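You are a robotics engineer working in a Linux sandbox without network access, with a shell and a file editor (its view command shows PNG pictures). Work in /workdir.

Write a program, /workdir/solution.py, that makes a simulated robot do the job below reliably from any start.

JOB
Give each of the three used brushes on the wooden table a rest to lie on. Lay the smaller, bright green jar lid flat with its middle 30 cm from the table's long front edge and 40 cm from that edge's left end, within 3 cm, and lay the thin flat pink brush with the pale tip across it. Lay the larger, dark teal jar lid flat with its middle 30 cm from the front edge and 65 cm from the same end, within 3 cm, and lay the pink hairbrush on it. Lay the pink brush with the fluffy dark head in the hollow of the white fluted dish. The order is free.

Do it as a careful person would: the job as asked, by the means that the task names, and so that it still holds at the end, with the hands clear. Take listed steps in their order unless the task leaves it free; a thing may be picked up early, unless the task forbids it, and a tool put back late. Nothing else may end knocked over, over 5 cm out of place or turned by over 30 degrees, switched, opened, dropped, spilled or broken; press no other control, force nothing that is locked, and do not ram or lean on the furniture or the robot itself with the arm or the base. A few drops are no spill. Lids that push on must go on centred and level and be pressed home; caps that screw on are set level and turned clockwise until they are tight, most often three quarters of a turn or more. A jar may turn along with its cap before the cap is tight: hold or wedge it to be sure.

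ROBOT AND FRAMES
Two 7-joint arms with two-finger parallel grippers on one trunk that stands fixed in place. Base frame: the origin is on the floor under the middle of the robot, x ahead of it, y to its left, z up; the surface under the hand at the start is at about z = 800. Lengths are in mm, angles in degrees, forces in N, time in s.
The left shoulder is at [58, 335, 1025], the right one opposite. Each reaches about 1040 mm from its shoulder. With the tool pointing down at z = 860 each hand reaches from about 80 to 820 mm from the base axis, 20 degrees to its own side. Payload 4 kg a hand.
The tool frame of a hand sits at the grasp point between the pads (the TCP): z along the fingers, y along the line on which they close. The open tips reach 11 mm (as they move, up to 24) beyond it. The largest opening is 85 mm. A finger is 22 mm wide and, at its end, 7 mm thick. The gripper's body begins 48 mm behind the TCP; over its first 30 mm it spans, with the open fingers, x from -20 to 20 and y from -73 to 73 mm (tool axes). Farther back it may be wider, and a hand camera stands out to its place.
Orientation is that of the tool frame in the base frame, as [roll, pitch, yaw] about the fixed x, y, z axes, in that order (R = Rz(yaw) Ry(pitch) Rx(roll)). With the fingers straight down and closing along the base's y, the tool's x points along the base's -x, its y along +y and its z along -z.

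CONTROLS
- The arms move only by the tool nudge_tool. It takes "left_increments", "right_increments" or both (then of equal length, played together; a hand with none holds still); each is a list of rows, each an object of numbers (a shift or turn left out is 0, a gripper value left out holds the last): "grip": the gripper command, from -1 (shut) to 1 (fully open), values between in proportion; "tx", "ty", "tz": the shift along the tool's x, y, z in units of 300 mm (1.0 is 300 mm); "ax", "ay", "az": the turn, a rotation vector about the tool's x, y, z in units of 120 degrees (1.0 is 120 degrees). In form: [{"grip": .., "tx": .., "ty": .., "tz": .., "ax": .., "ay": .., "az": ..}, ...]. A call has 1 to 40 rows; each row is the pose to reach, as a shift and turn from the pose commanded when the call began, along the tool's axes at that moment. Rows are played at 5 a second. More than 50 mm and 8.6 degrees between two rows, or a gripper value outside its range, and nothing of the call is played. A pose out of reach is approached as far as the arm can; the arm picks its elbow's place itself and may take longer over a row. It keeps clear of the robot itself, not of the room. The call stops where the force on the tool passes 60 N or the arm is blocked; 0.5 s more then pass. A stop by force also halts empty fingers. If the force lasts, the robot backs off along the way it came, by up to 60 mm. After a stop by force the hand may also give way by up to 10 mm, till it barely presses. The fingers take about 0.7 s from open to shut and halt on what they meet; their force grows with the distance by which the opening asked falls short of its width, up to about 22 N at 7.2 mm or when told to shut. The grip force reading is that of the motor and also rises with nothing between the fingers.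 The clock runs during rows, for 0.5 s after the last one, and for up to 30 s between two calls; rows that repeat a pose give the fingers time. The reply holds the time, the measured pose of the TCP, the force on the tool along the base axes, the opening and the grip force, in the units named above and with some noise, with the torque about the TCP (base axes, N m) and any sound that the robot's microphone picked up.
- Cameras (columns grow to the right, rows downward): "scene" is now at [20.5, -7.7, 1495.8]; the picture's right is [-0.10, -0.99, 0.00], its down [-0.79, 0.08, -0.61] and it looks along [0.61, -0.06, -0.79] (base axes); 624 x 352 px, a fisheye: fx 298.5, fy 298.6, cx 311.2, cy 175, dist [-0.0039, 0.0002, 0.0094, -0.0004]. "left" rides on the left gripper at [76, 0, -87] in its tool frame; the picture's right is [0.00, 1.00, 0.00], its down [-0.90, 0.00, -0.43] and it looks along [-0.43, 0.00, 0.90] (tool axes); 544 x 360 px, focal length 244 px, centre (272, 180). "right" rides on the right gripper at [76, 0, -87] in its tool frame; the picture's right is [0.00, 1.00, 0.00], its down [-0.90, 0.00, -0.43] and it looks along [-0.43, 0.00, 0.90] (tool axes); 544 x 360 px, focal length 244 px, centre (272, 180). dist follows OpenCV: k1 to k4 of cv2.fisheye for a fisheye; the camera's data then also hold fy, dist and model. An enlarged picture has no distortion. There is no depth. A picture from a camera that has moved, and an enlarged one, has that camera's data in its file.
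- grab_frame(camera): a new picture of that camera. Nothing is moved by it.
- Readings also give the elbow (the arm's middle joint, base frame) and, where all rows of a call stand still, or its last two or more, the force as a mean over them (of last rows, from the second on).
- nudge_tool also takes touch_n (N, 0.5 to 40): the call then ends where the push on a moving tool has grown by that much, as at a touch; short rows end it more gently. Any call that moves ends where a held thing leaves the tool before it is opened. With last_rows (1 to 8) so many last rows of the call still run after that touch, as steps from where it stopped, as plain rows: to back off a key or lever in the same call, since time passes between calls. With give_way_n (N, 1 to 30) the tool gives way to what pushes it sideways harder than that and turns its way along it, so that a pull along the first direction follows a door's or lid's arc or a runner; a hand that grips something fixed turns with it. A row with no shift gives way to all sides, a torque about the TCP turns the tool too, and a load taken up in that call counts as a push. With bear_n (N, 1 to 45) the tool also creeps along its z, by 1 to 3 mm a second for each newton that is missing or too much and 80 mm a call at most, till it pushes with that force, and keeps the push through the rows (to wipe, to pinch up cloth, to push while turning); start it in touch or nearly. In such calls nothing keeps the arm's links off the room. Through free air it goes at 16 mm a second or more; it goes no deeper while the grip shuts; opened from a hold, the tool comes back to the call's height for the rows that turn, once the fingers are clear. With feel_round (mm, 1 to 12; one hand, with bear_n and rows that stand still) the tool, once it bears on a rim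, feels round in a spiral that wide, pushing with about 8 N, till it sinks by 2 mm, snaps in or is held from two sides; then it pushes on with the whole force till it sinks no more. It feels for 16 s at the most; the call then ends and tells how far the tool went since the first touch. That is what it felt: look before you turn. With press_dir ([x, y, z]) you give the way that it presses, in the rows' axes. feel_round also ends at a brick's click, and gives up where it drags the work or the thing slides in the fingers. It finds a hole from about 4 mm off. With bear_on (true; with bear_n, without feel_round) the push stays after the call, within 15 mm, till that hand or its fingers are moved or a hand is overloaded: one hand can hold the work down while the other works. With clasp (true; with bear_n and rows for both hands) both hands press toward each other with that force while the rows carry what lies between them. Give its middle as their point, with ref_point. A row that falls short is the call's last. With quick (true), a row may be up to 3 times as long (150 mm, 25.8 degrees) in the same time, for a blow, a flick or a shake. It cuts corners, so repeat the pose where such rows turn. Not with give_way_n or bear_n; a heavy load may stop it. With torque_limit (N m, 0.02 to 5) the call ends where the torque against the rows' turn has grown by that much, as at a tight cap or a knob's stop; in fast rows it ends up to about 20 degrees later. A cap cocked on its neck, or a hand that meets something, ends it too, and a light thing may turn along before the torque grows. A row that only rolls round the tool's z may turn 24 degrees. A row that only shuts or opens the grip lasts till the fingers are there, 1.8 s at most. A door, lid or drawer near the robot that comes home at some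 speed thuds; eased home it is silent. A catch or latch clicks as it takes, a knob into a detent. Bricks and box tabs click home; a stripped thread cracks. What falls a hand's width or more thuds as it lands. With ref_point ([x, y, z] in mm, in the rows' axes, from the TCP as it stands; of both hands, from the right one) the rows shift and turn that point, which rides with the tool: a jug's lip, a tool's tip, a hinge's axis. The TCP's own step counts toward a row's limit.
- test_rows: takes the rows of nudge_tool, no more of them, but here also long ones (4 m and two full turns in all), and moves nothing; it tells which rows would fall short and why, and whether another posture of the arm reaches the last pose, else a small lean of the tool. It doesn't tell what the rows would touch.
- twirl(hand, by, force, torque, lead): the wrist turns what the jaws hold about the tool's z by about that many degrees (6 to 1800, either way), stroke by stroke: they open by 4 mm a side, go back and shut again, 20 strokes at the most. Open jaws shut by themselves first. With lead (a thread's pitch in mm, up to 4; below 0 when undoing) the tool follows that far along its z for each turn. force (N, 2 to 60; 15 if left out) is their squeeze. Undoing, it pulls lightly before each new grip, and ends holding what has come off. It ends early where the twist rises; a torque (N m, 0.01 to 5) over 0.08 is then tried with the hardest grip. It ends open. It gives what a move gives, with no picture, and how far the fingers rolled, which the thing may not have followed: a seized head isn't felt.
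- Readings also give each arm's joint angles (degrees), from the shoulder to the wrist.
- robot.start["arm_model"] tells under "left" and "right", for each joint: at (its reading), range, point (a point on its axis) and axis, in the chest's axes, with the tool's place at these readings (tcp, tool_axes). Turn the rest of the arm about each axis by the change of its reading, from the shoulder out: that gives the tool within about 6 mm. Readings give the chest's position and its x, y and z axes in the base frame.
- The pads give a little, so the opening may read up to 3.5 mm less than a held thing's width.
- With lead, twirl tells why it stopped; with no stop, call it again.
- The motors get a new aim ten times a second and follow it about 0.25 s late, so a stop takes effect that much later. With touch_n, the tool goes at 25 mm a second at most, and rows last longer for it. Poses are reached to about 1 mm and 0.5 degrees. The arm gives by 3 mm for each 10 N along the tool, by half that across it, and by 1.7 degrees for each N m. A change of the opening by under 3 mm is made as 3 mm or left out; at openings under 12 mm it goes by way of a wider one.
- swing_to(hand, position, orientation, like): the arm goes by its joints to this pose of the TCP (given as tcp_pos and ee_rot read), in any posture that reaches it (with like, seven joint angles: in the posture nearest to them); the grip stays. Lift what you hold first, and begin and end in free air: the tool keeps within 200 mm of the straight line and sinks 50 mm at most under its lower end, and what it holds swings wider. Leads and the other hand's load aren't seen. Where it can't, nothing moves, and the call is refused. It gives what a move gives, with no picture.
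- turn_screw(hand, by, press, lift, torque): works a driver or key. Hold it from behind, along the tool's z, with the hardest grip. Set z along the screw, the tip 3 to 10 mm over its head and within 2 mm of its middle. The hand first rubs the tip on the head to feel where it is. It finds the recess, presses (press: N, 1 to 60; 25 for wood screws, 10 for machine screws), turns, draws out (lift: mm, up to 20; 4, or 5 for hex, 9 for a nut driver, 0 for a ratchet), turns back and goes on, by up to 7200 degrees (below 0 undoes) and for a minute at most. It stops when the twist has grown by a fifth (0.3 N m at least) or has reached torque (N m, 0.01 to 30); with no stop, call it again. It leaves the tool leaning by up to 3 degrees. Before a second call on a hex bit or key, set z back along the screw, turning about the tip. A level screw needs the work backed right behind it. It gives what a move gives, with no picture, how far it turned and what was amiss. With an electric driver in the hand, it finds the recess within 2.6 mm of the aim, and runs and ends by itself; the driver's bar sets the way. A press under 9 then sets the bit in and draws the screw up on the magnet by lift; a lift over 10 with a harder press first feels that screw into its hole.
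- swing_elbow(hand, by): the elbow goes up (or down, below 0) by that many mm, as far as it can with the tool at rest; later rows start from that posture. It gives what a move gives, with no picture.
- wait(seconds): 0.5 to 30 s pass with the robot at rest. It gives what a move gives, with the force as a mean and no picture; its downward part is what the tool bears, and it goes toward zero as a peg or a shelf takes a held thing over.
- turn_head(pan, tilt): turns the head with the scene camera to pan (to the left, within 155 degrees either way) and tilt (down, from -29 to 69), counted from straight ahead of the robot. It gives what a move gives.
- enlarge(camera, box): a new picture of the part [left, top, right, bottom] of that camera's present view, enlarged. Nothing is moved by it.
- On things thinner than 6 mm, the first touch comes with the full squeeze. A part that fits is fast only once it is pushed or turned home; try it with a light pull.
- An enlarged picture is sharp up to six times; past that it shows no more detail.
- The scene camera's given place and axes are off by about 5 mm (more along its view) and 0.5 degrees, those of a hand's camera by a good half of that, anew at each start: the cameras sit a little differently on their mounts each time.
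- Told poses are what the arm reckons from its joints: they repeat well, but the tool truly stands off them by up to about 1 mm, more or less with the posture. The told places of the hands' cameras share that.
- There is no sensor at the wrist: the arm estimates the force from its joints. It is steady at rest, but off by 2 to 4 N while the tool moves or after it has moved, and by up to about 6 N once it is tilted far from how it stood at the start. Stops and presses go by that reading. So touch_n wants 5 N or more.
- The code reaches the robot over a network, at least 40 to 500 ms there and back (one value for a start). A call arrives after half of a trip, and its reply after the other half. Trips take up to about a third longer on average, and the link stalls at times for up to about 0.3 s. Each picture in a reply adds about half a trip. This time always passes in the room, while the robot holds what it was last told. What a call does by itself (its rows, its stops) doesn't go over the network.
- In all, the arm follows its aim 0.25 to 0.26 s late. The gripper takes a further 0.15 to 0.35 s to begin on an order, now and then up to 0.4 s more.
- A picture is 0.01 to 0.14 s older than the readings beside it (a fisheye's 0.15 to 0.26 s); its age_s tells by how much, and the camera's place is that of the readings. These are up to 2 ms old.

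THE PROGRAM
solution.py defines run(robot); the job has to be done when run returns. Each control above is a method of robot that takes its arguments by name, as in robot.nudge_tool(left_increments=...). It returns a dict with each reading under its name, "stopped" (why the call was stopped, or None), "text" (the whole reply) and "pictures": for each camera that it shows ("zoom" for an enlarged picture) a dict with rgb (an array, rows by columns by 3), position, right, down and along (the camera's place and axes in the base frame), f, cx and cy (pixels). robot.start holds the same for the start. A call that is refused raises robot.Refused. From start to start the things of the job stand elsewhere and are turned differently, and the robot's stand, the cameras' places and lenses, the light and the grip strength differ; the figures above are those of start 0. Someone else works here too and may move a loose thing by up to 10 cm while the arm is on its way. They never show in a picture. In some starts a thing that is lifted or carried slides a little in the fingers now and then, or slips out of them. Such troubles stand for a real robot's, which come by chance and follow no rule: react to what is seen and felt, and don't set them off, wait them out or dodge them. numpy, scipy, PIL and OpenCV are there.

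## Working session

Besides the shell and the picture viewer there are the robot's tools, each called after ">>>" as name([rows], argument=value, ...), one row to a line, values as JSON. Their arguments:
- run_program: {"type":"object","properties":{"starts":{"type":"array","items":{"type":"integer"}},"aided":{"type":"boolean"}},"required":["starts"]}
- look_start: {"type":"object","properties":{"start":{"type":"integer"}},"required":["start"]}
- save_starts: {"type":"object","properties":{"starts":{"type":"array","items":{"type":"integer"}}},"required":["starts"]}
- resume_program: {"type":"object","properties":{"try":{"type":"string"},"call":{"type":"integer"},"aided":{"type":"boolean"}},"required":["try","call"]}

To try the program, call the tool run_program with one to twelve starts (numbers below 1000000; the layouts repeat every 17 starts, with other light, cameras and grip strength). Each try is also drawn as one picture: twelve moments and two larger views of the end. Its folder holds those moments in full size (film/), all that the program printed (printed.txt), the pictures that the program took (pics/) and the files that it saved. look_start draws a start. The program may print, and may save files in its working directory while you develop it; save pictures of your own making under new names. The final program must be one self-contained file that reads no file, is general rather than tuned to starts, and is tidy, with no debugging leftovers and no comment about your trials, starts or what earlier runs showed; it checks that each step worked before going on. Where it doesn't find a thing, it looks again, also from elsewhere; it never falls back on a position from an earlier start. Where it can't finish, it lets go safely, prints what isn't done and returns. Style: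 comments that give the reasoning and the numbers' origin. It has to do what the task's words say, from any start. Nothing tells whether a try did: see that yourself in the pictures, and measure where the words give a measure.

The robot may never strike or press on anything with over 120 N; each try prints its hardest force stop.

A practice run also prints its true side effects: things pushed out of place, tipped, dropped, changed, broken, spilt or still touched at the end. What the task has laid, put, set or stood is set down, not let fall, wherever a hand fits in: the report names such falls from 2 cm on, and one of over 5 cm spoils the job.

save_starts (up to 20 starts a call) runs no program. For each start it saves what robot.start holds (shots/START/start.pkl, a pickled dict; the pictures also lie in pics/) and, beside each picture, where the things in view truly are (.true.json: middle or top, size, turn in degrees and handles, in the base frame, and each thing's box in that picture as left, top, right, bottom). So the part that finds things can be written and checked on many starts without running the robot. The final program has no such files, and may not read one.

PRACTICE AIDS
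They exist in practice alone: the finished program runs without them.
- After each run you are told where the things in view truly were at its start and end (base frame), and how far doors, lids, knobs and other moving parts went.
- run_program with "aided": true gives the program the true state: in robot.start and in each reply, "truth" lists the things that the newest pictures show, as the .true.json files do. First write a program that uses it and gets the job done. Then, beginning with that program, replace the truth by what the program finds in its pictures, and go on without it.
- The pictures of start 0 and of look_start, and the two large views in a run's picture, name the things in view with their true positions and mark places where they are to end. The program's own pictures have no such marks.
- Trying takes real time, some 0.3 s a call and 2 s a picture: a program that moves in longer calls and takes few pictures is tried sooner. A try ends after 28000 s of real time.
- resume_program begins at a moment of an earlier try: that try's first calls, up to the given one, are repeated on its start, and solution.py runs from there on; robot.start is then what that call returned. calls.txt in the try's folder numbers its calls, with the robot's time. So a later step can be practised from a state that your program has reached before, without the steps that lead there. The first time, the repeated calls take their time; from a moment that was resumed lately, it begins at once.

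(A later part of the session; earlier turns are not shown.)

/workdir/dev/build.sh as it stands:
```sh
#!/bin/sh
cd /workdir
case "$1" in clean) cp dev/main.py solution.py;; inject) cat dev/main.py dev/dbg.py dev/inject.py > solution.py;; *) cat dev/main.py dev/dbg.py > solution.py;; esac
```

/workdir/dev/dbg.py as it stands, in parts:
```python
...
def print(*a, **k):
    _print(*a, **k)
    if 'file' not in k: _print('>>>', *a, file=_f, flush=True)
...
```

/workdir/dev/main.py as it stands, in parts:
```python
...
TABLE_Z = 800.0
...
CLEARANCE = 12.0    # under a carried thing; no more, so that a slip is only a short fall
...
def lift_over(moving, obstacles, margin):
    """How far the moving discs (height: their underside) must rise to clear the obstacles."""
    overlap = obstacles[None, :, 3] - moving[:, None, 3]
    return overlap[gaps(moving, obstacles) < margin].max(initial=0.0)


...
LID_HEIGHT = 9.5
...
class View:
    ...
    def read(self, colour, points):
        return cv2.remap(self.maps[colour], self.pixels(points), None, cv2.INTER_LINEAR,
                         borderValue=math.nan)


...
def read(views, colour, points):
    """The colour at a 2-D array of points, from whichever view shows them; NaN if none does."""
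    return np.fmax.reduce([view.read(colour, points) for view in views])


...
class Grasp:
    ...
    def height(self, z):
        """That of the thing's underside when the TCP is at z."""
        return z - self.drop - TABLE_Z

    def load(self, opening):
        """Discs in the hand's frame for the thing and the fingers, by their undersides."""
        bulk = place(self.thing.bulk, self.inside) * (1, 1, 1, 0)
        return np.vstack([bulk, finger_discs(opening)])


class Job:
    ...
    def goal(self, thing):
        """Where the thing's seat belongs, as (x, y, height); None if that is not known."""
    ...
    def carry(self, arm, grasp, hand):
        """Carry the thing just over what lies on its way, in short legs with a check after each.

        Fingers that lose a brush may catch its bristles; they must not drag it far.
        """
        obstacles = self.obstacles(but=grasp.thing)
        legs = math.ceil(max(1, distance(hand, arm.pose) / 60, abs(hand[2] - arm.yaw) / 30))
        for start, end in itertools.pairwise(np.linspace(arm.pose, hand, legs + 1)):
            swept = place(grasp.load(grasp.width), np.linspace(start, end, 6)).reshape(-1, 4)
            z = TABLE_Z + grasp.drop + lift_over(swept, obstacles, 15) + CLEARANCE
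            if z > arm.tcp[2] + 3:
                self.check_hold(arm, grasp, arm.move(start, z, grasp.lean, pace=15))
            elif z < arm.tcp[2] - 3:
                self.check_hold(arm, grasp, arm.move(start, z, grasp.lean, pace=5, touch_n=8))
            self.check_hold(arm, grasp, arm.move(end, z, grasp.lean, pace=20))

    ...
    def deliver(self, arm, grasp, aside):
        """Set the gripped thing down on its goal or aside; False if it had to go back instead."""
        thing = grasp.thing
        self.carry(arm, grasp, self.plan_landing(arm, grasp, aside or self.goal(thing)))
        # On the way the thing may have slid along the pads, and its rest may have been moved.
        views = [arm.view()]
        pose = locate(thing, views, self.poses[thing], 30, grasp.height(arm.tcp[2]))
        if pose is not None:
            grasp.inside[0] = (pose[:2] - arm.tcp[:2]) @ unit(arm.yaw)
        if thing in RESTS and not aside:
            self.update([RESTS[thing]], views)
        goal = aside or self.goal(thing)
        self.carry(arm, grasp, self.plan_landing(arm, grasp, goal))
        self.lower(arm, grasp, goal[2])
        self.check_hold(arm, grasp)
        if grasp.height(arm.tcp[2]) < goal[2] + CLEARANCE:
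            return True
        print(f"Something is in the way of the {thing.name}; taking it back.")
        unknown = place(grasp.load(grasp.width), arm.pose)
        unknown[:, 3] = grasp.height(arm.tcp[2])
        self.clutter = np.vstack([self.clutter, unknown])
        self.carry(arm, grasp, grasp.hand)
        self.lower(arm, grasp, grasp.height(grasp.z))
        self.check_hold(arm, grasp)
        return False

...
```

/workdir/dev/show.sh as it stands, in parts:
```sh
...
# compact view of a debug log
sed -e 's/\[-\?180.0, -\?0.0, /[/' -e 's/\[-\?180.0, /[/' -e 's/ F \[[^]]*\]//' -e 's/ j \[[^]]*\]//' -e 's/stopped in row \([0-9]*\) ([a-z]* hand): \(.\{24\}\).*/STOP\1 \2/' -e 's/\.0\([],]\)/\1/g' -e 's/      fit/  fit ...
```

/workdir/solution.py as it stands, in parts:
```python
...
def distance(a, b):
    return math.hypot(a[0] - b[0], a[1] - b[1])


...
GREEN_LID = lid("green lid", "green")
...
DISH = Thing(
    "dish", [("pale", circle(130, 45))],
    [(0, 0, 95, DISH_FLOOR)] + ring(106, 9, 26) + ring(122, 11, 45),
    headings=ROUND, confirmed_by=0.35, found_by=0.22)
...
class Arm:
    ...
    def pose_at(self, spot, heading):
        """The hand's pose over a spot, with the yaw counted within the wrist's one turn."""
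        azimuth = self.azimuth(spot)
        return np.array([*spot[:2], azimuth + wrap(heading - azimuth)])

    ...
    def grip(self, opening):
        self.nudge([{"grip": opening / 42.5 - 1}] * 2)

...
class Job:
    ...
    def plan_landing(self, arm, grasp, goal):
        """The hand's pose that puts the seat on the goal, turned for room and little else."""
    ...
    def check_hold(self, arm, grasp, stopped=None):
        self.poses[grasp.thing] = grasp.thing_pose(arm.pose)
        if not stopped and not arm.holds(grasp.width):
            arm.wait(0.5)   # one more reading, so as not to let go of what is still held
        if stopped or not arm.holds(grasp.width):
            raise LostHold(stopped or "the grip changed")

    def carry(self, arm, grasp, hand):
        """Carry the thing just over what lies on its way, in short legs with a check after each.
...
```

```bash
cd /workdir && cp dev/main.py dev/main_v2.py && python - <<'E'
p='dev/main.py'; s=open(p).read()
s=s.replace('''        return z - self.drop - TABLE_Z

    def load(''','''        return z - self.drop - TABLE_Z

    def sag(self):
        """How much lower one end may hang: what lay on the dish's wall or rim lay aslant."""
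        support = self.height(self.z)
        return support if support > LID_HEIGHT + 1 else 0.0

    def load(''')
s=s.replace('''            z = TABLE_Z + grasp.drop + lift_over(swept, obstacles, 15) + CLEARANCE
''','''            z = TABLE_Z + grasp.drop + grasp.sag() + lift_over(swept, obstacles, 15) + CLEARANCE
''')
s=s.replace('''        if grasp.height(arm.tcp[2]) < goal[2] + CLEARANCE:
''','''        if grasp.height(arm.tcp[2]) < goal[2] + grasp.sag() + CLEARANCE:
''')
open(p,'w').write(s)
E
diff dev/main_v2.py dev/main.py
python - <<'E'
import json,glob,pickle
for s in range(17):
    fs=glob.glob(f'/workdir/shots/{s}/pics/*scene*.true.json') or glob.glob(f'/workdir/shots/{s}/*scene*.true.json')
    t=json.load(open(fs[0]))
    t=t if isinstance(t,list) else t.get('things',t)
    print(s,[(x['name'][:6],x.get('centre',x.get('middle'))[:2],x.get('yaw')) for x in t if x['name'] in('pie dish','lid','hairbrush','makeup brush','flat mask brush')])
E
```

```text
529a530,534
>     def sag(self):
>         """How much lower one end may hang: what lay on the dish's wall or rim lay aslant."""
>         support = self.height(self.z)
>         return support if support > LID_HEIGHT + 1 else 0.0
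> 
845c850
<             z = TABLE_Z + grasp.drop + lift_over(swept, obstacles, 15) + CLEARANCE
---
>             z = TABLE_Z + grasp.drop + grasp.sag() + lift_over(swept, obstacles, 15) + CLEARANCE
876c881
<         if grasp.height(arm.tcp[2]) < goal[2] + CLEARANCE:
---
>         if grasp.height(arm.tcp[2]) < goal[2] + grasp.sag() + CLEARANCE:
0 [('lid', [530.0, 299.0], -90.0), ('flat m', [400.0, 249.0], -90.0), ('lid', [720.0, -251.0], -90.0), ('hairbr', [491.0, 49.0], -90.0), ('makeup', [363.0, -43.0], 93.0), ('pie di', [495.0, -374.0], 87.0)]
1 [('lid', [580.0, 214.0], -90.0), ('flat m', [457.0, 161.0], 104.0), ('lid', [770.0, -336.0], -90.0), ('hairbr', [541.0, -36.0], -90.0), ('makeup', [430.0, -86.0], -90.0), ('pie di', [494.0, -489.0], -72.0)]
2 [('lid', [495.0, 320.0], -90.0), ('flat m', [360.0, 285.0], 72.0), ('lid', [685.0, -230.0], -90.0), ('hairbr', [456.0, 70.0], -90.0), ('makeup', [345.0, 20.0], -90.0), ('pie di', [452.0, -355.0], -142.0)]
3 [('lid', [530.0, 180.0], -90.0), ('flat m', [400.0, 130.0], -90.0), ('lid', [720.0, -370.0], -90.0), ('hairbr', [491.0, -70.0], -90.0), ('makeup', [395.0, -104.0], -85.0), ('pie di', [455.0, -448.0], 80.0)]
4 [('lid', [530.0, 196.0], -90.0), ('flat m', [400.0, 146.0], -90.0), ('lid', [720.0, -354.0], -90.0), ('hairbr', [491.0, -54.0], -90.0), ('makeup', [380.0, -104.0], -90.0), ('pie di', [455.0, -416.0], 64.0)]
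5 [('lid', [497.0, 270.0], -90.0), ('flat m', [367.0, 220.0], -90.0), ('lid', [687.0, -280.0], -90.0), ('hairbr', [458.0, 20.0], -90.0), ('makeup', [347.0, -30.0], -90.0), ('pie di', [458.0, -415.0], -112.0)]
6 [('lid', [480.0, 255.0], -90.0), ('flat m', [340.0, 203.0], -153.0), ('lid', [670.0, -295.0], -90.0), ('hairbr', [441.0, 5.0], -90.0), ('makeup', [311.0, -35.0], -85.0), ('pie di', [388.0, -403.0], 84.0)]
7 [('lid', [530.0, 212.0], -90.0), ('flat m', [398.0, 178.0], 58.0), ('lid', [720.0, -338.0], -90.0), ('hairbr', [491.0, -38.0], -90.0), ('makeup', [380.0, -88.0], -90.0), ('pie di', [471.0, -526.0], -156.0)]
8 [('lid', [530.0, 146.0], -90.0), ('flat m', [403.0, 121.0], 93.0), ('lid', [720.0, -404.0], -90.0), ('hairbr', [487.0, -120.0], -112.0), ('makeup', [380.0, -154.0], -90.0), ('pie di', [466.0, -579.0], 62.0)]
9 [('lid', [497.0, 270.0], -90.0), ('flat m', [356.0, 231.0], 112.0), ('lid', [687.0, -280.0], -90.0), ('hairbr', [458.0, 20.0], -90.0), ('makeup', [347.0, -30.0], -90.0), ('pie di', [432.0, -310.0], 73.0)]
10 [('lid', [530.0, 247.0], -90.0), ('flat m', [410.0, 201.0], 101.0), ('lid', [720.0, -303.0], -90.0), ('hairbr', [491.0, -3.0], -90.0), ('makeup', [380.0, -53.0], -90.0), ('pie di', [450.0, -476.0], 150.0)]
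11 [('lid', [580.0, 309.0], -90.0), ('flat m', [441.0, 255.0], 156.0), ('lid', [770.0, -241.0], -90.0), ('hairbr', [541.0, 59.0], -90.0), ('makeup', [430.0, 9.0], -90.0), ('pie di', [559.0, -397.0], -79.0)]
12 [('lid', [530.0, 139.0], -90.0), ('flat m', [400.0, 89.0], -90.0), ('lid', [720.0, -411.0], -90.0), ('hairbr', [491.0, -111.0], -90.0), ('makeup', [380.0, -161.0], -90.0), ('pie di', [488.0, -597.0], -7.0)]
13 [('lid', [530.0, 151.0], -90.0), ('flat m', [394.0, 118.0], 146.0), ('lid', [720.0, -399.0], -90.0), ('hairbr', [491.0, -99.0], -90.0), ('makeup', [380.0, -149.0], -90.0), ('pie di', [479.0, -412.0], -21.0)]
14 [('lid', [530.0, 240.0], -90.0), ('flat m', [411.0, 209.0], 37.0), ('lid', [720.0, -310.0], -90.0), ('hairbr', [491.0, -10.0], -90.0), ('makeup', [380.0, -60.0], -90.0), ('pie di', [521.0, -450.0], -9.0)]
15 [('lid', [530.0, 239.0], -90.0), ('flat m', [400.0, 189.0], -90.0), ('lid', [720.0, -311.0], -90.0), ('hairbr', [491.0, -11.0], -90.0), ('makeup', [369.0, -51.0], -73.0), ('pie di', [444.0, -513.0], 58.0)]
16 [('lid', [580.0, 173.0], -90.0), ('flat m', [450.0, 123.0], -90.0), ('lid', [770.0, -377.0], -90.0), ('hairbr', [544.0, -145.0], 108.0), ('makeup', [430.0, -127.0], -90.0), ('pie di', [525.0, -493.0], -158.0)]
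```

```bash
cd /workdir && cat > dev/inject.py <<'E'


# ======== development fault injection (not part of the final program)
_deliver = Job.deliver
_done = set()
def _scenario(job):
    # told apart by the dish's place, since the program does not know its start number
    table = SCENARIOS
    return min(table, key=lambda row: distance(row[0], job.poses[DISH]) + distance(row[1], job.spots[GREEN_LID]))[2:]
def _inject(self, arm, grasp, aside):
    name, d, turn = _scenario(self)
    if grasp.thing.name == name and not _done:
        _done.add(1)
        hand = self.plan_landing(arm, grasp, self.goal(grasp.thing))
        share = 1 - d / distance(hand, arm.pose)
        target = arm.pose + (hand - arm.pose) * share
        self.carry(arm, grasp, arm.pose_at(target, target[2] + turn))
        print('INJECT drop', name, d, 'from height %.0f' % grasp.height(arm.tcp[2]))
        arm.grip(85)
        self.check_hold(arm, grasp)
    return _deliver(self, arm, grasp, aside)
Job.deliver = _inject
SCENARIOS = [
    ((495, -374), (620, 150), 'fluffy brush', 128, 180),   # 0
    ((494, -489), (670, 150), 'fluffy brush', 150, 0),   # 1
    ((452, -355), (620, 200), 'fluffy brush', 115, 180),   # 2
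    ((455, -448), (620, 150), 'fluffy brush', 122, 90),   # 3
    ((388, -403), (570, 100), 'hairbrush', 45, 0),    # 6
    ((471, -526), (620, 200), 'hairbrush', 70, 0),    # 7
    ((466, -579), (620, 100), 'flat brush', 42, 0),    # 8
    ((432, -310), (620, 150), 'flat brush', 60, 0),    # 9
    ((559, -397), (670, 150), 'teal lid', 60, 0),    # 11
    ((525, -493), (670, 100), 'fluffy brush', 140, 180),    # 16
]
E
dev/build.sh inject; python -m py_compile solution.py && echo ok
```

```text
ok
```

>>> run_program(starts=[0,1,2,3,6,7,8,9,11,16], aided=true)

```text
start 0: the program ran to its end; ended at 354 s after 219 calls; force stops 0; side effects: none; picture: runs/014_start0/film.png
truly, at the start (base frame, mm): lid middle [530.0, 299.0, 805.0], turned -90.0 degrees; wooden table top [835.0, -100.0, 800.0], turned -90.0 degrees; flat mask brush middle [400.0, 249.0, 804.0], turned -90.0 degrees; lid middle [720.0, -251.0, 805.0], turned -90.0 degrees; hairbrush middle [491.0, 49.0, 820.0], turned -90.0 degrees; makeup brush middle [363.0, -43.0, 816.0], turned 93.0 degrees; dish top [495.0, -374.0, 807.0], turned 87.0 degrees; pie dish middle [495.0, -374.0, 822.0], turned 87.0 degrees; comb middle [420.0, 469.0, 802.0], turned 0.0 degrees; clay mask jar middle [776.0, 148.0, 825.0], turned 84.0 degrees
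truly, at the end (base frame, mm): lid middle [622.0, 153.0, 805.0], turned -90.0 degrees; wooden table top [835.0, -100.0, 800.0], turned -90.0 degrees; flat mask brush middle [624.0, 151.0, 813.0], turned -70.0 degrees; lid middle [623.0, -96.0, 805.0], turned -90.0 degrees; hairbrush middle [624.0, -80.0, 829.0], turned -90.0 degrees; makeup brush middle [478.0, -271.0, 843.0], turned -75.0 degrees; dish top [495.0, -374.0, 807.0], turned 87.0 degrees; comb middle [420.0, 469.0, 802.0], turned 0.0 degrees; pie dish middle [495.0, -374.0, 822.0], turned 87.0 degrees
INJECT drop fluffy brush 128 from height 58
Lost the hold on the fluffy brush (the grip changed); taking it up anew.
The fluffy brush is not between the fingers; looking for it again.
The fluffy brush is not between the fingers; looking for it again.
The fluffy brush is not between the fingers; looking for it again.
The fluffy brush is not between the fingers; looking for it again.
The fluffy brush is not between the fingers; looking for it again.
The fluffy brush is not between the fingers; looking for it again.
The fluffy brush is not between the fingers; looking for it again.
The fluffy brush is not between the fingers; looking for it again.
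The fluffy brush is not between the fingers; looking for it again.
The fluffy brush is not between the fingers; looking for it again.
The fluffy brush is not between the fingers; looking for it again.
Leaving the fluffy brush for now: 20 tries did not get it onto its rest.
Leaving the fluffy brush for now: 20 tries did not get it onto its rest.
Leaving the fluffy brush for now: 20 tries did not get it onto its rest.
Not done: the fluffy brush is not known to be in its place.

start 1: the program ran to its end; ended at 228 s after 139 calls; force stops 0; side effects: none; picture: runs/014_start1/film.png
truly, at the start (base frame, mm): lid middle [580.0, 214.0, 805.0], turned -90.0 degrees; wooden table top [885.0, -100.0, 800.0], turned -90.0 degrees; flat mask brush middle [457.0, 161.0, 804.0], turned 104.0 degrees; lid middle [770.0, -336.0, 805.0], turned -90.0 degrees; hairbrush middle [541.0, -36.0, 820.0], turned -90.0 degrees; makeup brush middle [430.0, -86.0, 816.0], turned -90.0 degrees; dish top [494.0, -489.0, 807.0], turned -72.0 degrees; pie dish middle [494.0, -489.0, 822.0], turned -72.0 degrees; comb middle [470.0, 384.0, 802.0], turned 0.0 degrees; face cream jar middle [820.0, -84.0, 825.0], turned 174.0 degrees
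truly, at the end (base frame, mm): lid middle [668.0, 150.0, 805.0], turned -90.0 degrees; flat mask brush middle [669.0, 147.0, 813.0], turned 104.0 degrees; lid middle [669.0, -99.0, 805.0], turned -91.0 degrees; hairbrush middle [671.0, -84.0, 829.0], turned -90.0 degrees; makeup brush middle [498.0, -476.0, 821.0], turned -95.0 degrees; dish top [494.0, -489.0, 807.0], turned -72.0 degrees; pie dish middle [494.0, -489.0, 822.0], turned -72.0 degrees; comb middle [470.0, 384.0, 802.0], turned 0.0 degrees
INJECT drop fluffy brush 150 from height 57
Lost the hold on the fluffy brush (the grip changed); taking it up anew.
Done: both lids are on their spots and each brush is on its rest.

start 2: the program ran to its end; ended at 577 s after 306 calls; force stops 0; side effects: makeup brush on the floor; picture: runs/014_start2/film.png
truly, at the start (base frame, mm): lid middle [495.0, 320.0, 805.0], turned -90.0 degrees; wooden table top [835.0, -50.0, 800.0], turned -90.0 degrees; flat mask brush middle [360.0, 285.0, 804.0], turned 72.0 degrees; lid middle [685.0, -230.0, 805.0], turned -90.0 degrees; hairbrush middle [456.0, 70.0, 820.0], turned -90.0 degrees; makeup brush middle [345.0, 20.0, 816.0], turned -90.0 degrees; dish top [452.0, -355.0, 807.0], turned -142.0 degrees; pie dish middle [452.0, -355.0, 822.0], turned -142.0 degrees; comb middle [385.0, 490.0, 802.0], turned 0.0 degrees; clay mask jar middle [755.0, 150.0, 825.0], turned -90.0 degrees; face cream jar middle [780.0, -25.0, 825.0], turned -34.0 degrees
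truly, at the end (base frame, mm): lid middle [621.0, 201.0, 805.0], turned -91.0 degrees; flat mask brush middle [621.0, 198.0, 813.0], turned 72.0 degrees; lid middle [623.0, -47.0, 805.0], turned -90.0 degrees; hairbrush middle [622.0, -34.0, 829.0], turned -90.0 degrees; dish top [452.0, -355.0, 807.0], turned -142.0 degrees; comb middle [385.0, 490.0, 802.0], turned 0.0 degrees; pie dish middle [452.0, -355.0, 822.0], turned -142.0 degrees
INJECT drop fluffy brush 115 from height 57
Lost the hold on the fluffy brush (the grip changed); taking it up anew.
The fluffy brush is not between the fingers; looking for it again.
The fluffy brush is not between the fingers; looking for it again.
The fluffy brush is not between the fingers; looking for it again.
The fluffy brush is not between the fingers; looking for it again.
The fluffy brush is not between the fingers; looking for it again.
The fluffy brush is not between the fingers; looking for it again.
The fluffy brush is not between the fingers; looking for it again.
The fluffy brush is not between the fingers; looking for it again.
Leaving the fluffy brush for now: 20 tries did not get it onto its rest.
Leaving the fluffy brush for now: 20 tries did not get it onto its rest.
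Leaving the fluffy brush for now: 20 tries did not get it onto its rest.
Not done: the fluffy brush is not known to be in its place.

start 3: the program ran to its end; ended at 222 s after 143 calls; force stops 0; side effects: none; picture: runs/014_start3/film.png
truly, at the start (base frame, mm): lid middle [530.0, 180.0, 805.0], turned -90.0 degrees; wooden table top [835.0, -100.0, 800.0], turned -90.0 degrees; flat mask brush middle [400.0, 130.0, 804.0], turned -90.0 degrees; lid middle [720.0, -370.0, 805.0], turned -90.0 degrees; hairbrush middle [491.0, -70.0, 820.0], turned -90.0 degrees; makeup brush middle [395.0, -104.0, 816.0], turned -85.0 degrees; dish top [455.0, -448.0, 807.0], turned 80.0 degrees; pie dish middle [455.0, -448.0, 822.0], turned 80.0 degrees; comb middle [420.0, 350.0, 802.0], turned 0.0 degrees; clay mask jar middle [769.0, 15.0, 825.0], turned 95.0 degrees
truly, at the end (base frame, mm): lid middle [625.0, 150.0, 805.0], turned -90.0 degrees; flat mask brush middle [626.0, 150.0, 813.0], turned -100.0 degrees; lid middle [626.0, -99.0, 805.0], turned -90.0 degrees; hairbrush middle [628.0, -86.0, 829.0], turned -90.0 degrees; makeup brush middle [455.0, -447.0, 823.0], turned 53.0 degrees; dish top [455.0, -448.0, 807.0], turned 80.0 degrees; pie dish middle [455.0, -448.0, 822.0], turned 80.0 degrees; comb middle [420.0, 350.0, 802.0], turned 0.0 degrees
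INJECT drop fluffy brush 122 from height 56
Lost the hold on the fluffy brush (the grip changed); taking it up anew.
Done: both lids are on their spots and each brush is on its rest.

start 6: the program ran to its end; ended at 501 s after 250 calls; force stops 0; side effects: none; picture: runs/014_start6/film.png
truly, at the start (base frame, mm): lid middle [480.0, 255.0, 805.0], turned -90.0 degrees; wooden table top [785.0, -150.0, 800.0], turned -90.0 degrees; flat mask brush middle [340.0, 203.0, 804.0], turned -153.0 degrees; lid middle [670.0, -295.0, 805.0], turned -90.0 degrees; hairbrush middle [441.0, 5.0, 820.0], turned -90.0 degrees; makeup brush middle [311.0, -35.0, 816.0], turned -85.0 degrees; dish top [388.0, -403.0, 807.0], turned 84.0 degrees; pie dish middle [388.0, -403.0, 822.0], turned 84.0 degrees; comb middle [370.0, 425.0, 802.0], turned 0.0 degrees; clay mask jar middle [740.0, 85.0, 825.0], turned -90.0 degrees; face cream jar middle [711.0, -51.0, 825.0], turned 101.0 degrees
truly, at the end (base frame, mm): lid middle [569.0, 101.0, 805.0], turned -89.0 degrees; wooden table top [785.0, -150.0, 800.0], turned -90.0 degrees; flat mask brush middle [572.0, 103.0, 813.0], turned -159.0 degrees; lid middle [568.0, -148.0, 805.0], turned -90.0 degrees; hairbrush middle [549.0, -92.0, 829.0], turned -72.0 degrees; makeup brush middle [387.0, -403.0, 823.0], turned -84.0 degrees; dish top [388.0, -403.0, 807.0], turned 84.0 degrees; comb middle [370.0, 425.0, 802.0], turned 0.0 degrees; pie dish middle [388.0, -403.0, 822.0], turned 84.0 degrees
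INJECT drop hairbrush 45 from height 21
Lost the hold on the hairbrush (the grip changed); taking it up anew.
The hairbrush is not between the fingers; looking for it again.
The hairbrush is not between the fingers; looking for it again.
The hairbrush is not between the fingers; looking for it again.
The hairbrush is not between the fingers; looking for it again.
The hairbrush is not between the fingers; looking for it again.
The hairbrush is not between the fingers; looking for it again.
The hairbrush is not between the fingers; looking for it again.
The hairbrush is not between the fingers; looking for it again.
The hairbrush is not between the fingers; looking for it again.
The hairbrush is not between the fingers; looking for it again.
The hairbrush is not between the fingers; looking for it again.
The hairbrush is not between the fingers; looking for it again.
The hairbrush is not between the fingers; looking for it again.
The hairbrush is not between the fingers; looking for it again.
The hairbrush is not between the fingers; looking for it again.
The hairbrush is not between the fingers; looking for it again.
The hairbrush is not between the fingers; looking for it again.
Leaving the hairbrush for now: 20 tries did not get it onto its rest.
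Lost the hold on the flat brush (stopped in row 4 (left hand): the held thing left the tool; the commanded pose is now the measured one); taking it up anew.
Leaving the hairbrush for now: 20 tries did not get it onto its rest.
Leaving the hairbrush for now: 20 tries did not get it onto its rest.
Not done: the teal lid is not known to be in its place.
Not done: the hairbrush is not known to be in its place.

start 7: the program ran to its end; ended at 245 s after 155 calls; force stops 0; side effects: none; picture: runs/014_start7/film.png
truly, at the start (base frame, mm): lid middle [530.0, 212.0, 805.0], turned -90.0 degrees; wooden table top [835.0, -50.0, 800.0], turned -90.0 degrees; flat mask brush middle [398.0, 178.0, 804.0], turned 58.0 degrees; lid middle [720.0, -338.0, 805.0], turned -90.0 degrees; hairbrush middle [491.0, -38.0, 820.0], turned -90.0 degrees; makeup brush middle [380.0, -88.0, 816.0], turned -90.0 degrees; dish top [471.0, -526.0, 807.0], turned -156.0 degrees; pie dish middle [471.0, -526.0, 822.0], turned -156.0 degrees; comb middle [420.0, 382.0, 802.0], turned 0.0 degrees; face cream jar middle [778.0, -89.0, 825.0], turned -140.0 degrees; clay mask jar middle [805.0, 42.0, 825.0], turned 32.0 degrees
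truly, at the end (base frame, mm): lid middle [622.0, 202.0, 805.0], turned -90.0 degrees; wooden table top [835.0, -50.0, 800.0], turned -90.0 degrees; flat mask brush middle [621.0, 201.0, 813.0], turned 58.0 degrees; lid middle [629.0, -48.0, 805.0], turned -88.0 degrees; hairbrush middle [628.0, -34.0, 829.0], turned -81.0 degrees; makeup brush middle [470.0, -528.0, 823.0], turned -90.0 degrees; dish top [471.0, -526.0, 807.0], turned -156.0 degrees; pie dish middle [471.0, -526.0, 822.0], turned -156.0 degrees; comb middle [420.0, 382.0, 802.0], turned 0.0 degrees
INJECT drop hairbrush 70 from height 22
Lost the hold on the hairbrush (the grip changed); taking it up anew.
Lost the hold on the hairbrush (stopped in row 3 (right hand): the held thing left the tool; the commanded pose is now the measured one); taking it up anew.
Done: both lids are on their spots and each brush is on its rest.

start 8: the program ran to its end; ended at 253 s after 167 calls; force stops 0; side effects: none; picture: runs/014_start8/film.png
truly, at the start (base frame, mm): lid middle [530.0, 146.0, 805.0], turned -90.0 degrees; wooden table top [835.0, -150.0, 800.0], turned -90.0 degrees; flat mask brush middle [403.0, 121.0, 804.0], turned 93.0 degrees; lid middle [720.0, -404.0, 805.0], turned -90.0 degrees; hairbrush middle [487.0, -120.0, 820.0], turned -112.0 degrees; makeup brush middle [380.0, -154.0, 816.0], turned -90.0 degrees; dish top [466.0, -579.0, 807.0], turned 62.0 degrees; pie dish middle [466.0, -579.0, 822.0], turned 62.0 degrees; comb middle [420.0, 316.0, 802.0], turned 0.0 degrees
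truly, at the end (base frame, mm): lid middle [617.0, 102.0, 805.0], turned -90.0 degrees; wooden table top [835.0, -150.0, 800.0], turned -90.0 degrees; flat mask brush middle [572.0, 105.0, 804.0], turned 91.0 degrees; lid middle [617.0, -150.0, 805.0], turned -90.0 degrees; hairbrush middle [622.0, -139.0, 829.0], turned -112.0 degrees; makeup brush middle [468.0, -579.0, 823.0], turned -90.0 degrees; dish top [466.0, -579.0, 807.0], turned 62.0 degrees; pie dish middle [466.0, -579.0, 822.0], turned 62.0 degrees; comb middle [420.0, 316.0, 802.0], turned 0.0 degrees
INJECT drop flat brush 42 from height 20
Lost the hold on the flat brush (the grip changed); taking it up anew.
Leaving the flat brush for now: 20 tries did not get it onto its rest.
Leaving the flat brush for now: 20 tries did not get it onto its rest.
Leaving the flat brush for now: 20 tries did not get it onto its rest.
Not done: the flat brush is not known to be in its place.

start 9: the program ran to its end; ended at 199 s after 139 calls; force stops 0; side effects: none; picture: runs/014_start9/film.png
truly, at the start (base frame, mm): lid middle [497.0, 270.0, 805.0], turned -90.0 degrees; wooden table top [835.0, -100.0, 800.0], turned -90.0 degrees; flat mask brush middle [356.0, 231.0, 804.0], turned 112.0 degrees; lid middle [687.0, -280.0, 805.0], turned -90.0 degrees; hairbrush middle [458.0, 20.0, 820.0], turned -90.0 degrees; makeup brush middle [347.0, -30.0, 816.0], turned -90.0 degrees; dish top [432.0, -310.0, 807.0], turned 73.0 degrees; pie dish middle [432.0, -310.0, 822.0], turned 73.0 degrees; face cream jar middle [733.0, -77.0, 825.0], turned -108.0 degrees; clay mask jar middle [739.0, 92.0, 825.0], turned -121.0 degrees; comb middle [387.0, 440.0, 802.0], turned 0.0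 degrees
truly, at the end (base frame, mm): lid middle [622.0, 150.0, 805.0], turned -90.0 degrees; wooden table top [835.0, -100.0, 800.0], turned -90.0 degrees; flat mask brush middle [624.0, 148.0, 813.0], turned 113.0 degrees; lid middle [621.0, -100.0, 805.0], turned -110.0 degrees; hairbrush middle [628.0, -89.0, 829.0], turned -120.0 degrees; makeup brush middle [431.0, -311.0, 823.0], turned -90.0 degrees; dish top [432.0, -310.0, 807.0], turned 73.0 degrees; comb middle [387.0, 440.0, 802.0], turned 0.0 degrees; pie dish middle [432.0, -310.0, 822.0], turned 73.0 degrees
INJECT drop flat brush 60 from height 22
Lost the hold on the flat brush (the grip changed); taking it up anew.
Done: both lids are on their spots and each brush is on its rest.

start 11: the program ran to its end; ended at 224 s after 142 calls; force stops 0; side effects: none; picture: runs/014_start11/film.png
truly, at the start (base frame, mm): lid middle [580.0, 309.0, 805.0], turned -90.0 degrees; wooden table top [885.0, -100.0, 800.0], turned -90.0 degrees; flat mask brush middle [441.0, 255.0, 804.0], turned 156.0 degrees; lid middle [770.0, -241.0, 805.0], turned -90.0 degrees; hairbrush middle [541.0, 59.0, 820.0], turned -90.0 degrees; makeup brush middle [430.0, 9.0, 816.0], turned -90.0 degrees; dish top [559.0, -397.0, 807.0], turned -79.0 degrees; pie dish middle [559.0, -397.0, 822.0], turned -79.0 degrees; comb middle [470.0, 479.0, 802.0], turned 0.0 degrees
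truly, at the end (base frame, mm): lid middle [673.0, 157.0, 805.0], turned -70.0 degrees; wooden table top [885.0, -100.0, 800.0], turned -90.0 degrees; flat mask brush middle [678.0, 155.0, 813.0], turned 146.0 degrees; lid middle [675.0, -93.0, 805.0], turned -92.0 degrees; hairbrush middle [676.0, -79.0, 829.0], turned -90.0 degrees; makeup brush middle [558.0, -398.0, 823.0], turned -90.0 degrees; dish top [559.0, -397.0, 807.0], turned -79.0 degrees; comb middle [470.0, 479.0, 802.0], turned 0.0 degrees; pie dish middle [559.0, -397.0, 822.0], turned -79.0 degrees
INJECT drop teal lid 60 from height 12
Lost the hold on the teal lid (the grip changed); taking it up anew.
Done: both lids are on their spots and each brush is on its rest.

start 16: the program ran to its end; ended at 281 s after 157 calls; force stops 0; side effects: none; picture: runs/014_start16/film.png
truly, at the start (base frame, mm): lid middle [580.0, 173.0, 805.0], turned -90.0 degrees; flat mask brush middle [450.0, 123.0, 804.0], turned -90.0 degrees; lid middle [770.0, -377.0, 805.0], turned -90.0 degrees; hairbrush middle [544.0, -145.0, 820.0], turned 108.0 degrees; makeup brush middle [430.0, -127.0, 816.0], turned -90.0 degrees; dish top [525.0, -493.0, 807.0], turned -158.0 degrees; pie dish middle [525.0, -493.0, 822.0], turned -158.0 degrees; comb middle [470.0, 343.0, 802.0], turned 0.0 degrees
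truly, at the end (base frame, mm): lid middle [671.0, 103.0, 805.0], turned -90.0 degrees; flat mask brush middle [671.0, 102.0, 813.0], turned -92.0 degrees; lid middle [672.0, -146.0, 805.0], turned -90.0 degrees; hairbrush middle [677.0, -159.0, 829.0], turned 108.0 degrees; makeup brush middle [530.0, -491.0, 820.0], turned 70.0 degrees; dish top [525.0, -493.0, 807.0], turned -158.0 degrees; pie dish middle [525.0, -493.0, 822.0], turned -158.0 degrees; comb middle [470.0, 343.0, 802.0], turned 0.0 degrees
INJECT drop fluffy brush 140 from height 56
Lost the hold on the fluffy brush (the grip changed); taking it up anew.
Lost the hold on the flat brush (the grip changed); taking it up anew.
Done: both lids are on their spots and each brush is on its rest.
```

```bash
cd /workdir && f(){ awk '/INJECT/{f=1} f' runs/014_start$1/debug.txt | sed -e 's/ F \[[^]]*\]//' -e 's/ j \[[^]]*\]//' -e 's/\[-\?180.0, -\?0.0, /[/' -e 's/\.0\([],]\)/\1/g' | cut -c1-130 | head -$2; }; echo == 8; f 8 45; echo == 6; f 6 50
```

```text
== 8
>>> INJECT drop flat brush 42 from height 20
116 t197 left 2  [573.3, 104.9, 846.2] [-88] w 85.1 0.0 
        truth lid[617, 102, 805, -90, 0]
        truth flat mask brush[572, 105, 804, 91, 0]
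117 wait {'seconds': 0.5}
>>> Lost the hold on the flat brush (the grip changed); taking it up anew.
118 t200 left 2  [573.3, 104.9, 846.2] [-88] w 42.2 0.0 
119 t201 left 4  [573.6, 105.1, 900.5] [-88] w 42.2 0.1 
120 t203 left 2  [572.9, 104.9, 899.8] [-88] w 85.1 0.0 
121 grab_frame left
      fit green lid reach 160 h 0 [615.7, 100.5, -0] moved 1 q 1.00 seen 1.00
      fit flat brush reach 160 h 0 [571, 105.6, 90.3] moved 2 q 0.98 seen 1.00
122 t205 left 3  [571.5, 56.3, 899.7] [-90] w 85.1 0.0 
123 grab_frame left
      fit flat brush reach 160 h 0 [571.3, 106.2, 90.4] moved 1 q 0.98 seen 1.00
      fit green lid reach 20 h 0 [616.4, 100.5, -0] moved 1 q 0.89 seen 0.94
124 t207 left 3  [571.1, 144.9, 900.2] [-90] w 85.1 0.0 
125 grab_frame left
      fit flat brush reach 160 h 0 [571.3, 104.9, 90.4] moved 1 q 0.99 seen 0.95
      fit green lid reach 20 h 0 [616.4, 100.7, -0] moved 0 q 0.99 seen 1.00
126 t209 left 4  [571.2, 54.2, 899.6] [-90] w 85.1 0.1 
127 grab_frame left
      fit flat brush reach 160 h 0 [571.6, 106.9, 90.6] moved 2 q 0.98 seen 1.00
      fit green lid reach 20 h 0 [616.4, 100.7, -0] moved 0 q 0.89 seen 0.92
128 t212 left 4  [571.6, 146.4, 899.9] [-90] w 85.1 0.1 
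129 grab_frame left
      fit flat brush reach 160 h 0 [570.6, 105.4, 90.3] moved 2 q 0.99 seen 0.95
      fit green lid reach 20 h 0 [615.7, 100.5, -0] moved 1 q 1.00 seen 1.00
130 t214 left 4  [570.1, 55, 900] [-90] w 85.1 0.2 
131 grab_frame left
      fit flat brush reach 160 h 0 [571.3, 107.2, 90.4] moved 2 q 0.98 seen 1.00
      fit green lid reach 20 h 0 [616.2, 101, -0] moved 1 q 0.89 seen 0.90
132 t216 left 4  [572, 146.7, 900.3] [-90] w 85.1 0.2 
133 grab_frame left
      fit flat brush reach 160 h 0 [571.3, 105.6, 90.4] moved 2 q 1.00 seen 0.95
      fit green lid reach 20 h 0 [615.9, 100.7, -0] moved 0 q 1.00 seen 1.00
134 t218 left 4  [571.1, 54.9, 899.1] [-90] w 85.1 0.0 
135 grab_frame left
      fit flat brush reach 160 h 0 [571, 107.2, 90.3] moved 2 q 0.98 seen 1.00
      fit green lid reach 20 h 0 [615.9, 101, -0] moved 0 q 0.89 seen 0.92
136 t220 left 4  [571, 147.5, 901.3] [-90] w 85.1 0.0 
137 grab_frame left
      fit flat brush reach 160 h 0 [571, 105.6, 90.4] moved 2 q 1.00 seen 0.95
      fit green lid reach 20 h 0 [616.4, 100.7, -0] moved 1 q 0.99 seen 1.00
138 t223 left 4  [571.7, 54.6, 898.6] [-90] w 85.1 0.0 
== 6
>>> INJECT drop hairbrush 45 from height 21
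49 t106 right 2  [554.8, -113.9, 841.4] [108] w 85.2 0.1 
        truth lid[568, -148, 805, -90, 0]
        truth hairbrush[549, -92, 829, -72, 3]
50 wait {'seconds': 0.5}
>>> Lost the hold on the hairbrush (the grip changed); taking it up anew.
51 t110 right 2  [554.8, -113.9, 841.4] [108] w 85.2 0.0 
52 t111 right 4  [555.6, -113.6, 900.7] [108] w 85.2 0.0 
53 t113 right 2  [554.6, -113.9, 899.1] [108] w 85.2 0.1 
54 grab_frame right
      fit teal lid reach 160 h 0 [568.6, -140.6, 0.2] moved 8 q 0.01 seen 1.00
      fit hairbrush reach 160 h 0 [551.5, -99.2, 288.2] moved 7 q 0.67 seen 0.91
55 t117 right 12  [569.2, -148.9, 1020.4] [20] w 85.2 0.1 
56 grab_frame right
      fit teal lid reach 160 h 0 [571.1, -148.6, 0.2] moved 2 q 0.03 seen 1.00
      fit hairbrush reach 20 h 0 [546.8, -92.5, 287.9] moved 8 q 0.74 seen 1.00
57 t122 right 14  [568.8, -148.4, 900.2] [120] w 85.2 0.1 
58 grab_frame right
      fit teal lid reach 160 h 0 [568.1, -157.6, 0.2] moved 9 q 0.06 seen 1.00
59 t127 right 14  [569.5, -148.9, 899.6] [20] w 85.2 0.0 
60 t131 right 14  [569.5, -148.4, 900.5] [-80] w 85.2 0.1 
61 grab_frame right
      fit teal lid reach 160 h 0 [572.9, -144.3, 0.2] moved 6 q 0.02 seen 1.00
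      fit hairbrush reach 20 h 0 [549.8, -90, 288.2] moved 4 q 0.66 seen 1.00
62 t134 right 2  [556.7, -111.1, 899.4] [-72] w 85.2 0.1 
63 grab_frame right
      fit hairbrush reach 160 h 0 [549.8, -91.5, 288.2] moved 2 q 0.63 seen 1.00
64 t136 right 2  [555.8, -112.7, 900.3] [-72] w 85.2 0.0 
65 t141 right 18 7 [557, -112.1, 819.9] [-72] w 85.2 0.0 
66 grab_frame right
      fit hairbrush reach 160 h 0 [549.8, -85, 291.2] moved 6 q 0.29 seen 0.76
>>> The hairbrush is not between the fingers; looking for it again.
67 t145 right 6  [556.7, -112.4, 900.7] [-72] w 85.2 0.0 
68 t146 right 2  [556.6, -112.8, 899.6] [-72] w 85.2 0.0 
69 grab_frame right
      fit hairbrush reach 160 h 0 [549.5, -92, 288.2] moved 1 q 0.65 seen 1.00
70 t149 right 2  [556.7, -113.1, 899.7] [-72] w 85.2 0.1 
71 t153 right 17 7 [556.2, -112.2, 820.3] [-72] w 85.2 0.1 
72 grab_frame right
      fit hairbrush reach 160 h 0 [549.5, -85.2, 291.3] moved 7 q 0.29 seen 0.77
>>> The hairbrush is not between the fingers; looking for it again.
73 t156 right 5  [556.1, -112.6, 900] [-72] w 85.2 0.1 
74 t158 right 2  [556, -112.6, 899.5] [-72] w 85.2 0.0 
75 grab_frame right
      fit hairbrush reach 160 h 0 [549.5, -91.7, 288.2] moved 0 q 0.65 seen 1.00
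76 t161 right 2  [557.2, -112.8, 900.5] [-72] w 85.2 0.1 
77 t165 right 18 7 [556, -112.4, 819.2] [-72] w 85.2 0.1 
78 grab_frame right
      fit hairbrush reach 160 h 0 [550.3, -85.7, 290.9] moved 6 q 0.27 seen 0.74
>>> The hairbrush is not between the fingers; looking for it again.
```

```bash
cd /workdir && f(){ awk '/INJECT/{f=1} f' runs/014_start$1/debug.txt | sed -e 's/ F \[[^]]*\]//' -e 's/ j \[[^]]*\]//' -e 's/\[-\?180.0, -\?0.0, /[/' -e 's/\.0\([],]\)/\1/g' | cut -c1-130 | head -$2; }; echo == 0; f 0 50; echo == 2; f 2 110
```

```text
== 0
>>> INJECT drop fluffy brush 128 from height 58
76 t132 right 2  [446.1, -253.2, 883.3] [92] w 85.1 0.1 
        truth makeup brush[473, -269, 847, -99, 96]
77 wait {'seconds': 0.5}
>>> Lost the hold on the fluffy brush (the grip changed); taking it up anew.
78 t135 right 2  [446.1, -253.2, 883.4] [92] w 44.8 0.2 
        truth makeup brush[478, -269, 843, -75, 125]
79 t136 right 2  [446, -253.7, 900] [92] w 44.5 0.0 
80 t138 right 2  [446.2, -253.5, 900] [92] w 84.8 0.0 
81 grab_frame right
      fit dish reach 160 h 0 [495, -375, 0] moved 2 q 0.85 seen 0.32
      fit fluffy brush reach 160 h 45 [449.6, -199.7, 108.9] moved 54 q 0.86 seen 0.58
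      fit fluffy brush reach 15 h 0 [451.1, -200.2, 105.6] moved 2 q 0.49 seen 0.66
82 t140 right 3  [451, -199.6, 900] [105] w 84.8 0.1 
83 grab_frame right
      fit fluffy brush reach 160 h 0 [464.8, -250, 108.8] moved 52 q 0.51 seen 1.00
      fit fluffy brush reach 15 h 45 [476.4, -273, 291.4] moved 26 q 0.34 seen 0.81
84 t142 right 3  [465.3, -250.1, 900.4] [109] w 84.8 0.0 
85 grab_frame right
      fit fluffy brush reach 160 h 45 [450.1, -200.4, 108.6] moved 52 q 0.86 seen 0.58
      fit fluffy brush reach 15 h 0 [454.4, -208.7, 107.5] moved 9 q 0.54 seen 0.75
86 t144 right 2  [453.7, -209.1, 899.2] [108] w 84.8 0.0 
87 grab_frame right
      fit fluffy brush reach 160 h 0 [485.4, -306.4, 288.3] moved 103 q 0.51 seen 1.00
      fit fluffy brush reach 15 h 7 [484.8, -302, 289.7] moved 5 q 0.48 seen 1.00
88 t147 right 4  [485, -301.5, 900] [110] w 84.8 0.0 
89 grab_frame right
      fit fluffy brush reach 160 h 7 [473.4, -266.7, 290.2] moved 37 q 0.63 seen 0.89
      fit fluffy brush reach 15 h 26 [473.4, -267.2, 289.4] moved 0 q 0.60 seen 0.87
90 t149 right 3  [457.3, -219.6, 900.1] [110] w 84.8 0.0 
91 grab_frame right
      fit fluffy brush reach 160 h 26 [455.4, -217.2, 109.5] moved 53 q 0.51 seen 1.00
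      fit fluffy brush reach 15 h 0 [459.8, -227, 108.9] moved 11 q 0.49 seen 1.00
92 t151 right 2  [459.2, -227.9, 899.9] [109] w 43.6 0.1 
93 t155 right 16 7 [459.7, -226.6, 826] [109] w 43.6 0.1 
94 grab_frame right
      fit fluffy brush reach 160 h 0 [499.1, -346, 282.3] moved 125 q 0.53 seen 0.35
>>> The fluffy brush is not between the fingers; looking for it again.
95 t158 right 5  [460, -226.6, 899.6] [109] w 43.6 0.1 
96 t159 right 2  [459.9, -226.9, 900.3] [109] w 84.8 0.0 
97 grab_frame right
      fit fluffy brush reach 160 h 0 [458.1, -223.4, 108.9] moved 4 q 0.48 seen 1.00
98 t162 right 2  [457.9, -223.7, 900.3] [109] w 43.9 0.0 
99 t166 right 16 7 [457.8, -222.8, 825.5] [109] w 43.9 0.1 
        truth makeup brush[478, -270, 844, -75, 124]
100 grab_frame right
      fit fluffy brush reach 160 h 0 [502.8, -345.7, 286] moved 130 q 0.58 seen 0.33
>>> The fluffy brush is not between the fingers; looking for it again.
101 t168 right 5  [457.6, -222.8, 900.1] [109] w 43.9 0.1 
        truth makeup brush[478, -270, 843, -75, 121]
== 2
>>> INJECT drop fluffy brush 115 from height 57
76 t136 right 2  [420.3, -244.8, 883] [91] w 85.2 0.0 
        truth makeup brush[242, -167, 217, -171, 108]
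77 wait {'seconds': 0.5}
        truth makeup brush[243, -199, 6, -107, 172]
>>> Lost the hold on the fluffy brush (the grip changed); taking it up anew.
78 t139 right 2  [420.3, -244.8, 883] [91] w 43.9 0.2 
        truth makeup brush[245, -199, 6, -104, 160]
79 t140 right 2  [419.7, -244.7, 900.4] [91] w 43.9 0.1 
80 t142 right 2  [420.7, -244.6, 900.1] [91] w 85.2 0.2 
81 grab_frame right
      fit dish reach 160 h 0 [452.8, -356, 0] moved 2 q 0.90 seen 0.32
      fit fluffy brush reach 160 h 45 [266.3, -139, 8.1] moved 187 q 0.88 seen 0.13
82 t146 right 11  [419.6, -245.6, 1020] [14] w 85.2 0.1 
83 grab_frame right
      fit fluffy brush reach 160 h 45 [265.6, -157.8, 357.6] moved 178 q 0.47 seen 0.37
      fit dish reach 20 h 0 [452, -357.5, 0] moved 2 q 0.73 seen 0.82
84 t150 right 14  [420.1, -244.6, 899.6] [114] w 84.7 0.1 
85 grab_frame right
      fit fluffy brush reach 160 h 45 [298.8, -136.8, 249.1] moved 163 q 0.61 seen 0.15
86 t154 right 14  [420.5, -244.5, 899.7] [14] w 85.2 0.1 
87 t158 right 14  [420.5, -245, 900.1] [-86] w 84.7 0.0 
88 grab_frame right
      fit fluffy brush reach 160 h 45 [584.3, -87.8, 269] moved 227 q 0.82 seen 0.22
89 t163 right 20  [348.8, -599.3, 1061.2] [60] w 84.7 0.0 
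90 turn_head {'pan': 0, 'tilt': 55}
91 enlarge scene
92 enlarge scene
      fit fluffy brush reach 750 h 0 [637, -5.2, 265.8] moved 87 q 0.43 seen 1.00
93 turn_head {'pan': 25, 'tilt': 55}
94 enlarge scene
95 enlarge scene
      fit fluffy brush reach 750 h 0 [639.2, -6.2, 265.8] moved 89 q 0.43 seen 1.00
96 turn_head {'pan': -25, 'tilt': 55}
97 enlarge scene
98 enlarge scene
      fit fluffy brush reach 750 h 0 [636, -4.8, 265.6] moved 86 q 0.42 seen 1.00
99 t176 left 11  [399.6, 449.9, 1019.9] [19] w 85.2 0.1 
100 grab_frame left
      fit fluffy brush reach 750 h 0 [550, 0, 0] moved 0 q 0.00 seen 0.00
101 t180 left 9  [398.8, 99.4, 1020.7] [-34] w 85.2 0.0 
102 grab_frame left
      fit fluffy brush reach 750 h 0 [560, -7, 6.6] moved 12 q 0.00 seen 0.05
103 t185 left 11  [621.3, 450.7, 1020] [11] w 85.2 0.1 
104 grab_frame left
      fit fluffy brush reach 750 h 0 [746.8, 552.2, 157] moved 586 q 0.42 seen 0.42
105 t189 left 9  [619.8, 99, 1019] [-23] w 85.2 0.2 
106 grab_frame left
      fit fluffy brush reach 750 h 0 [626.5, -7.8, 268.5] moved 77 q 0.46 seen 1.00
107 t194 left 14  [349.5, 600.3, 1059.6] [-60] w 85.2 0.2 
108 t198 right 16  [624.7, -6.9, 898.7] [89] w 84.7 0.2 
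109 grab_frame right
      fit fluffy brush reach 160 h 0 [627.8, -9, 268.3] moved 2 q 0.44 seen 1.00
      fit hairbrush reach 20 h 10 [621.5, -34.5, 270.4] moved 1 q 0.81 seen 1.00
110 t201 right 9  [627.6, -8.7, 1020] [-180, -2, 30] w 84.7 0.1 
111 grab_frame right
      fit fluffy brush reach 160 h 0 [626.5, -6, 268.8] moved 2 q 0.45 seen 1.00
      fit hairbrush reach 20 h 10 [622.3, -35, 270.5] moved 1 q 0.86 seen 1.00
112 t206 right 14  [625.6, -7.9, 899.8] [130] w 84.7 0.0 
113 grab_frame right
      fit fluffy brush reach 160 h 0 [629.2, -8.5, 266.2] moved 3 q 0.44 seen 0.95
      fit hairbrush reach 20 h 10 [620.5, -34.3, 270.4] moved 2 q 0.82 seen 0.75
114 t211 right 14  [627.2, -7.6, 900] [30] w 84.7 0.1 
115 t214 right 14  [626.3, -7.6, 900.4] [-70] w 85.2 0.0 
116 grab_frame right
      fit fluffy brush reach 160 h 0 [626.2, -1.8, 268.8] moved 6 q 0.45 seen 1.00
      fit hairbrush reach 20 h 10 [621.3, -35.3, 270.4] moved 1 q 0.88 seen 0.81
117 t219 right 18  [347.9, -599, 1062.1] [60] w 84.7 0.0 
118 turn_head {'pan': 0, 'tilt': 55}
119 enlarge scene
120 enlarge scene
      fit fluffy brush reach 750 h 0 [637, -5.5, 265.6] moved 87 q 0.43 seen 1.00
121 turn_head {'pan': 25, 'tilt': 55}
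122 enlarge scene
123 enlarge scene
      fit fluffy brush reach 750 h 0 [639.2, -6, 265.5] moved 89 q 0.43 seen 1.00
124 turn_head {'pan': -25, 'tilt': 55}
125 enlarge scene
126 enlarge scene
      fit fluffy brush reach 750 h 0 [635.8, -4.5, 265.6] moved 86 q 0.42 seen 1.00
127 t233 left 11  [400.6, 449.6, 1020.3] [19] w 85.2 0.1 
128 grab_frame left
      fit fluffy brush reach 750 h 0 [550, 0, 0] moved 0 q 0.00 seen 0.00
129 t238 left 9  [400, 100, 1020.8] [-34] w 85.2 0.1 
130 grab_frame left
      fit fluffy brush reach 750 h 0 [563, -11, 7.8] moved 17 q 0.00 seen 0.00
131 t242 left 11  [621.4, 450.1, 1018.8] [11] w 85.2 0.1 
132 grab_frame left
      fit fluffy brush reach 750 h 0 [749, 558.2, 162] moved 593 q 0.41 seen 0.42
133 t246 left 9  [619.7, 99.2, 1019.1] [-23] w 85.2 0.1 
134 grab_frame left
      fit fluffy brush reach 750 h 0 [626.8, -7.5, 268.5] moved 77 q 0.45 seen 1.00
135 t252 left 14  [350.2, 601.3, 1057.6] [-60] w 85.2 0.0 
136 t256 right 16  [626.9, -8.2, 898.3] [88] w 85.2 0.0 
137 grab_frame right
      fit fluffy brush reach 160 h 0 [627.8, -8.5, 268.8] moved 1 q 0.44 seen 1.00
      fit hairbrush reach 20 h 10 [621.5, -34.3, 270.4] moved 1 q 0.81 seen 1.00
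138 t259 right 9  [627.6, -7.8, 1021] [-180, -3, 30] w 85.2 0.1 
139 grab_frame right
      fit fluffy brush reach 160 h 0 [626.2, -6.2, 268.5] moved 1 q 0.46 seen 1.00
      fit hairbrush reach 20 h 10 [622, -34.8, 270.5] moved 1 q 0.87 seen 1.00
140 t263 right 9  [626.2, -6, 899.2] [88] w 85.2 0.0 
141 grab_frame right
      fit fluffy brush reach 160 h 0 [627.8, -8.2, 268.6] moved 2 q 0.44 seen 1.00
      fit hairbrush reach 20 h 10 [621.5, -34.3, 270.4] moved 1 q 0.81 seen 1.00
142 t266 right 9  [625.6, -6.1, 1020.9] [180, -3, 30] w 85.2 0.1 
143 grab_frame right
      fit fluffy brush reach 160 h 0 [626.2, -6.2, 268.7] moved 0 q 0.46 seen 1.00
      fit hairbrush reach 20 h 10 [622, -34.8, 270.5] moved 1 q 0.87 seen 1.00
144 t270 right 9  [626.3, -6.3, 899.1] [89] w 84.7 0.0 
```

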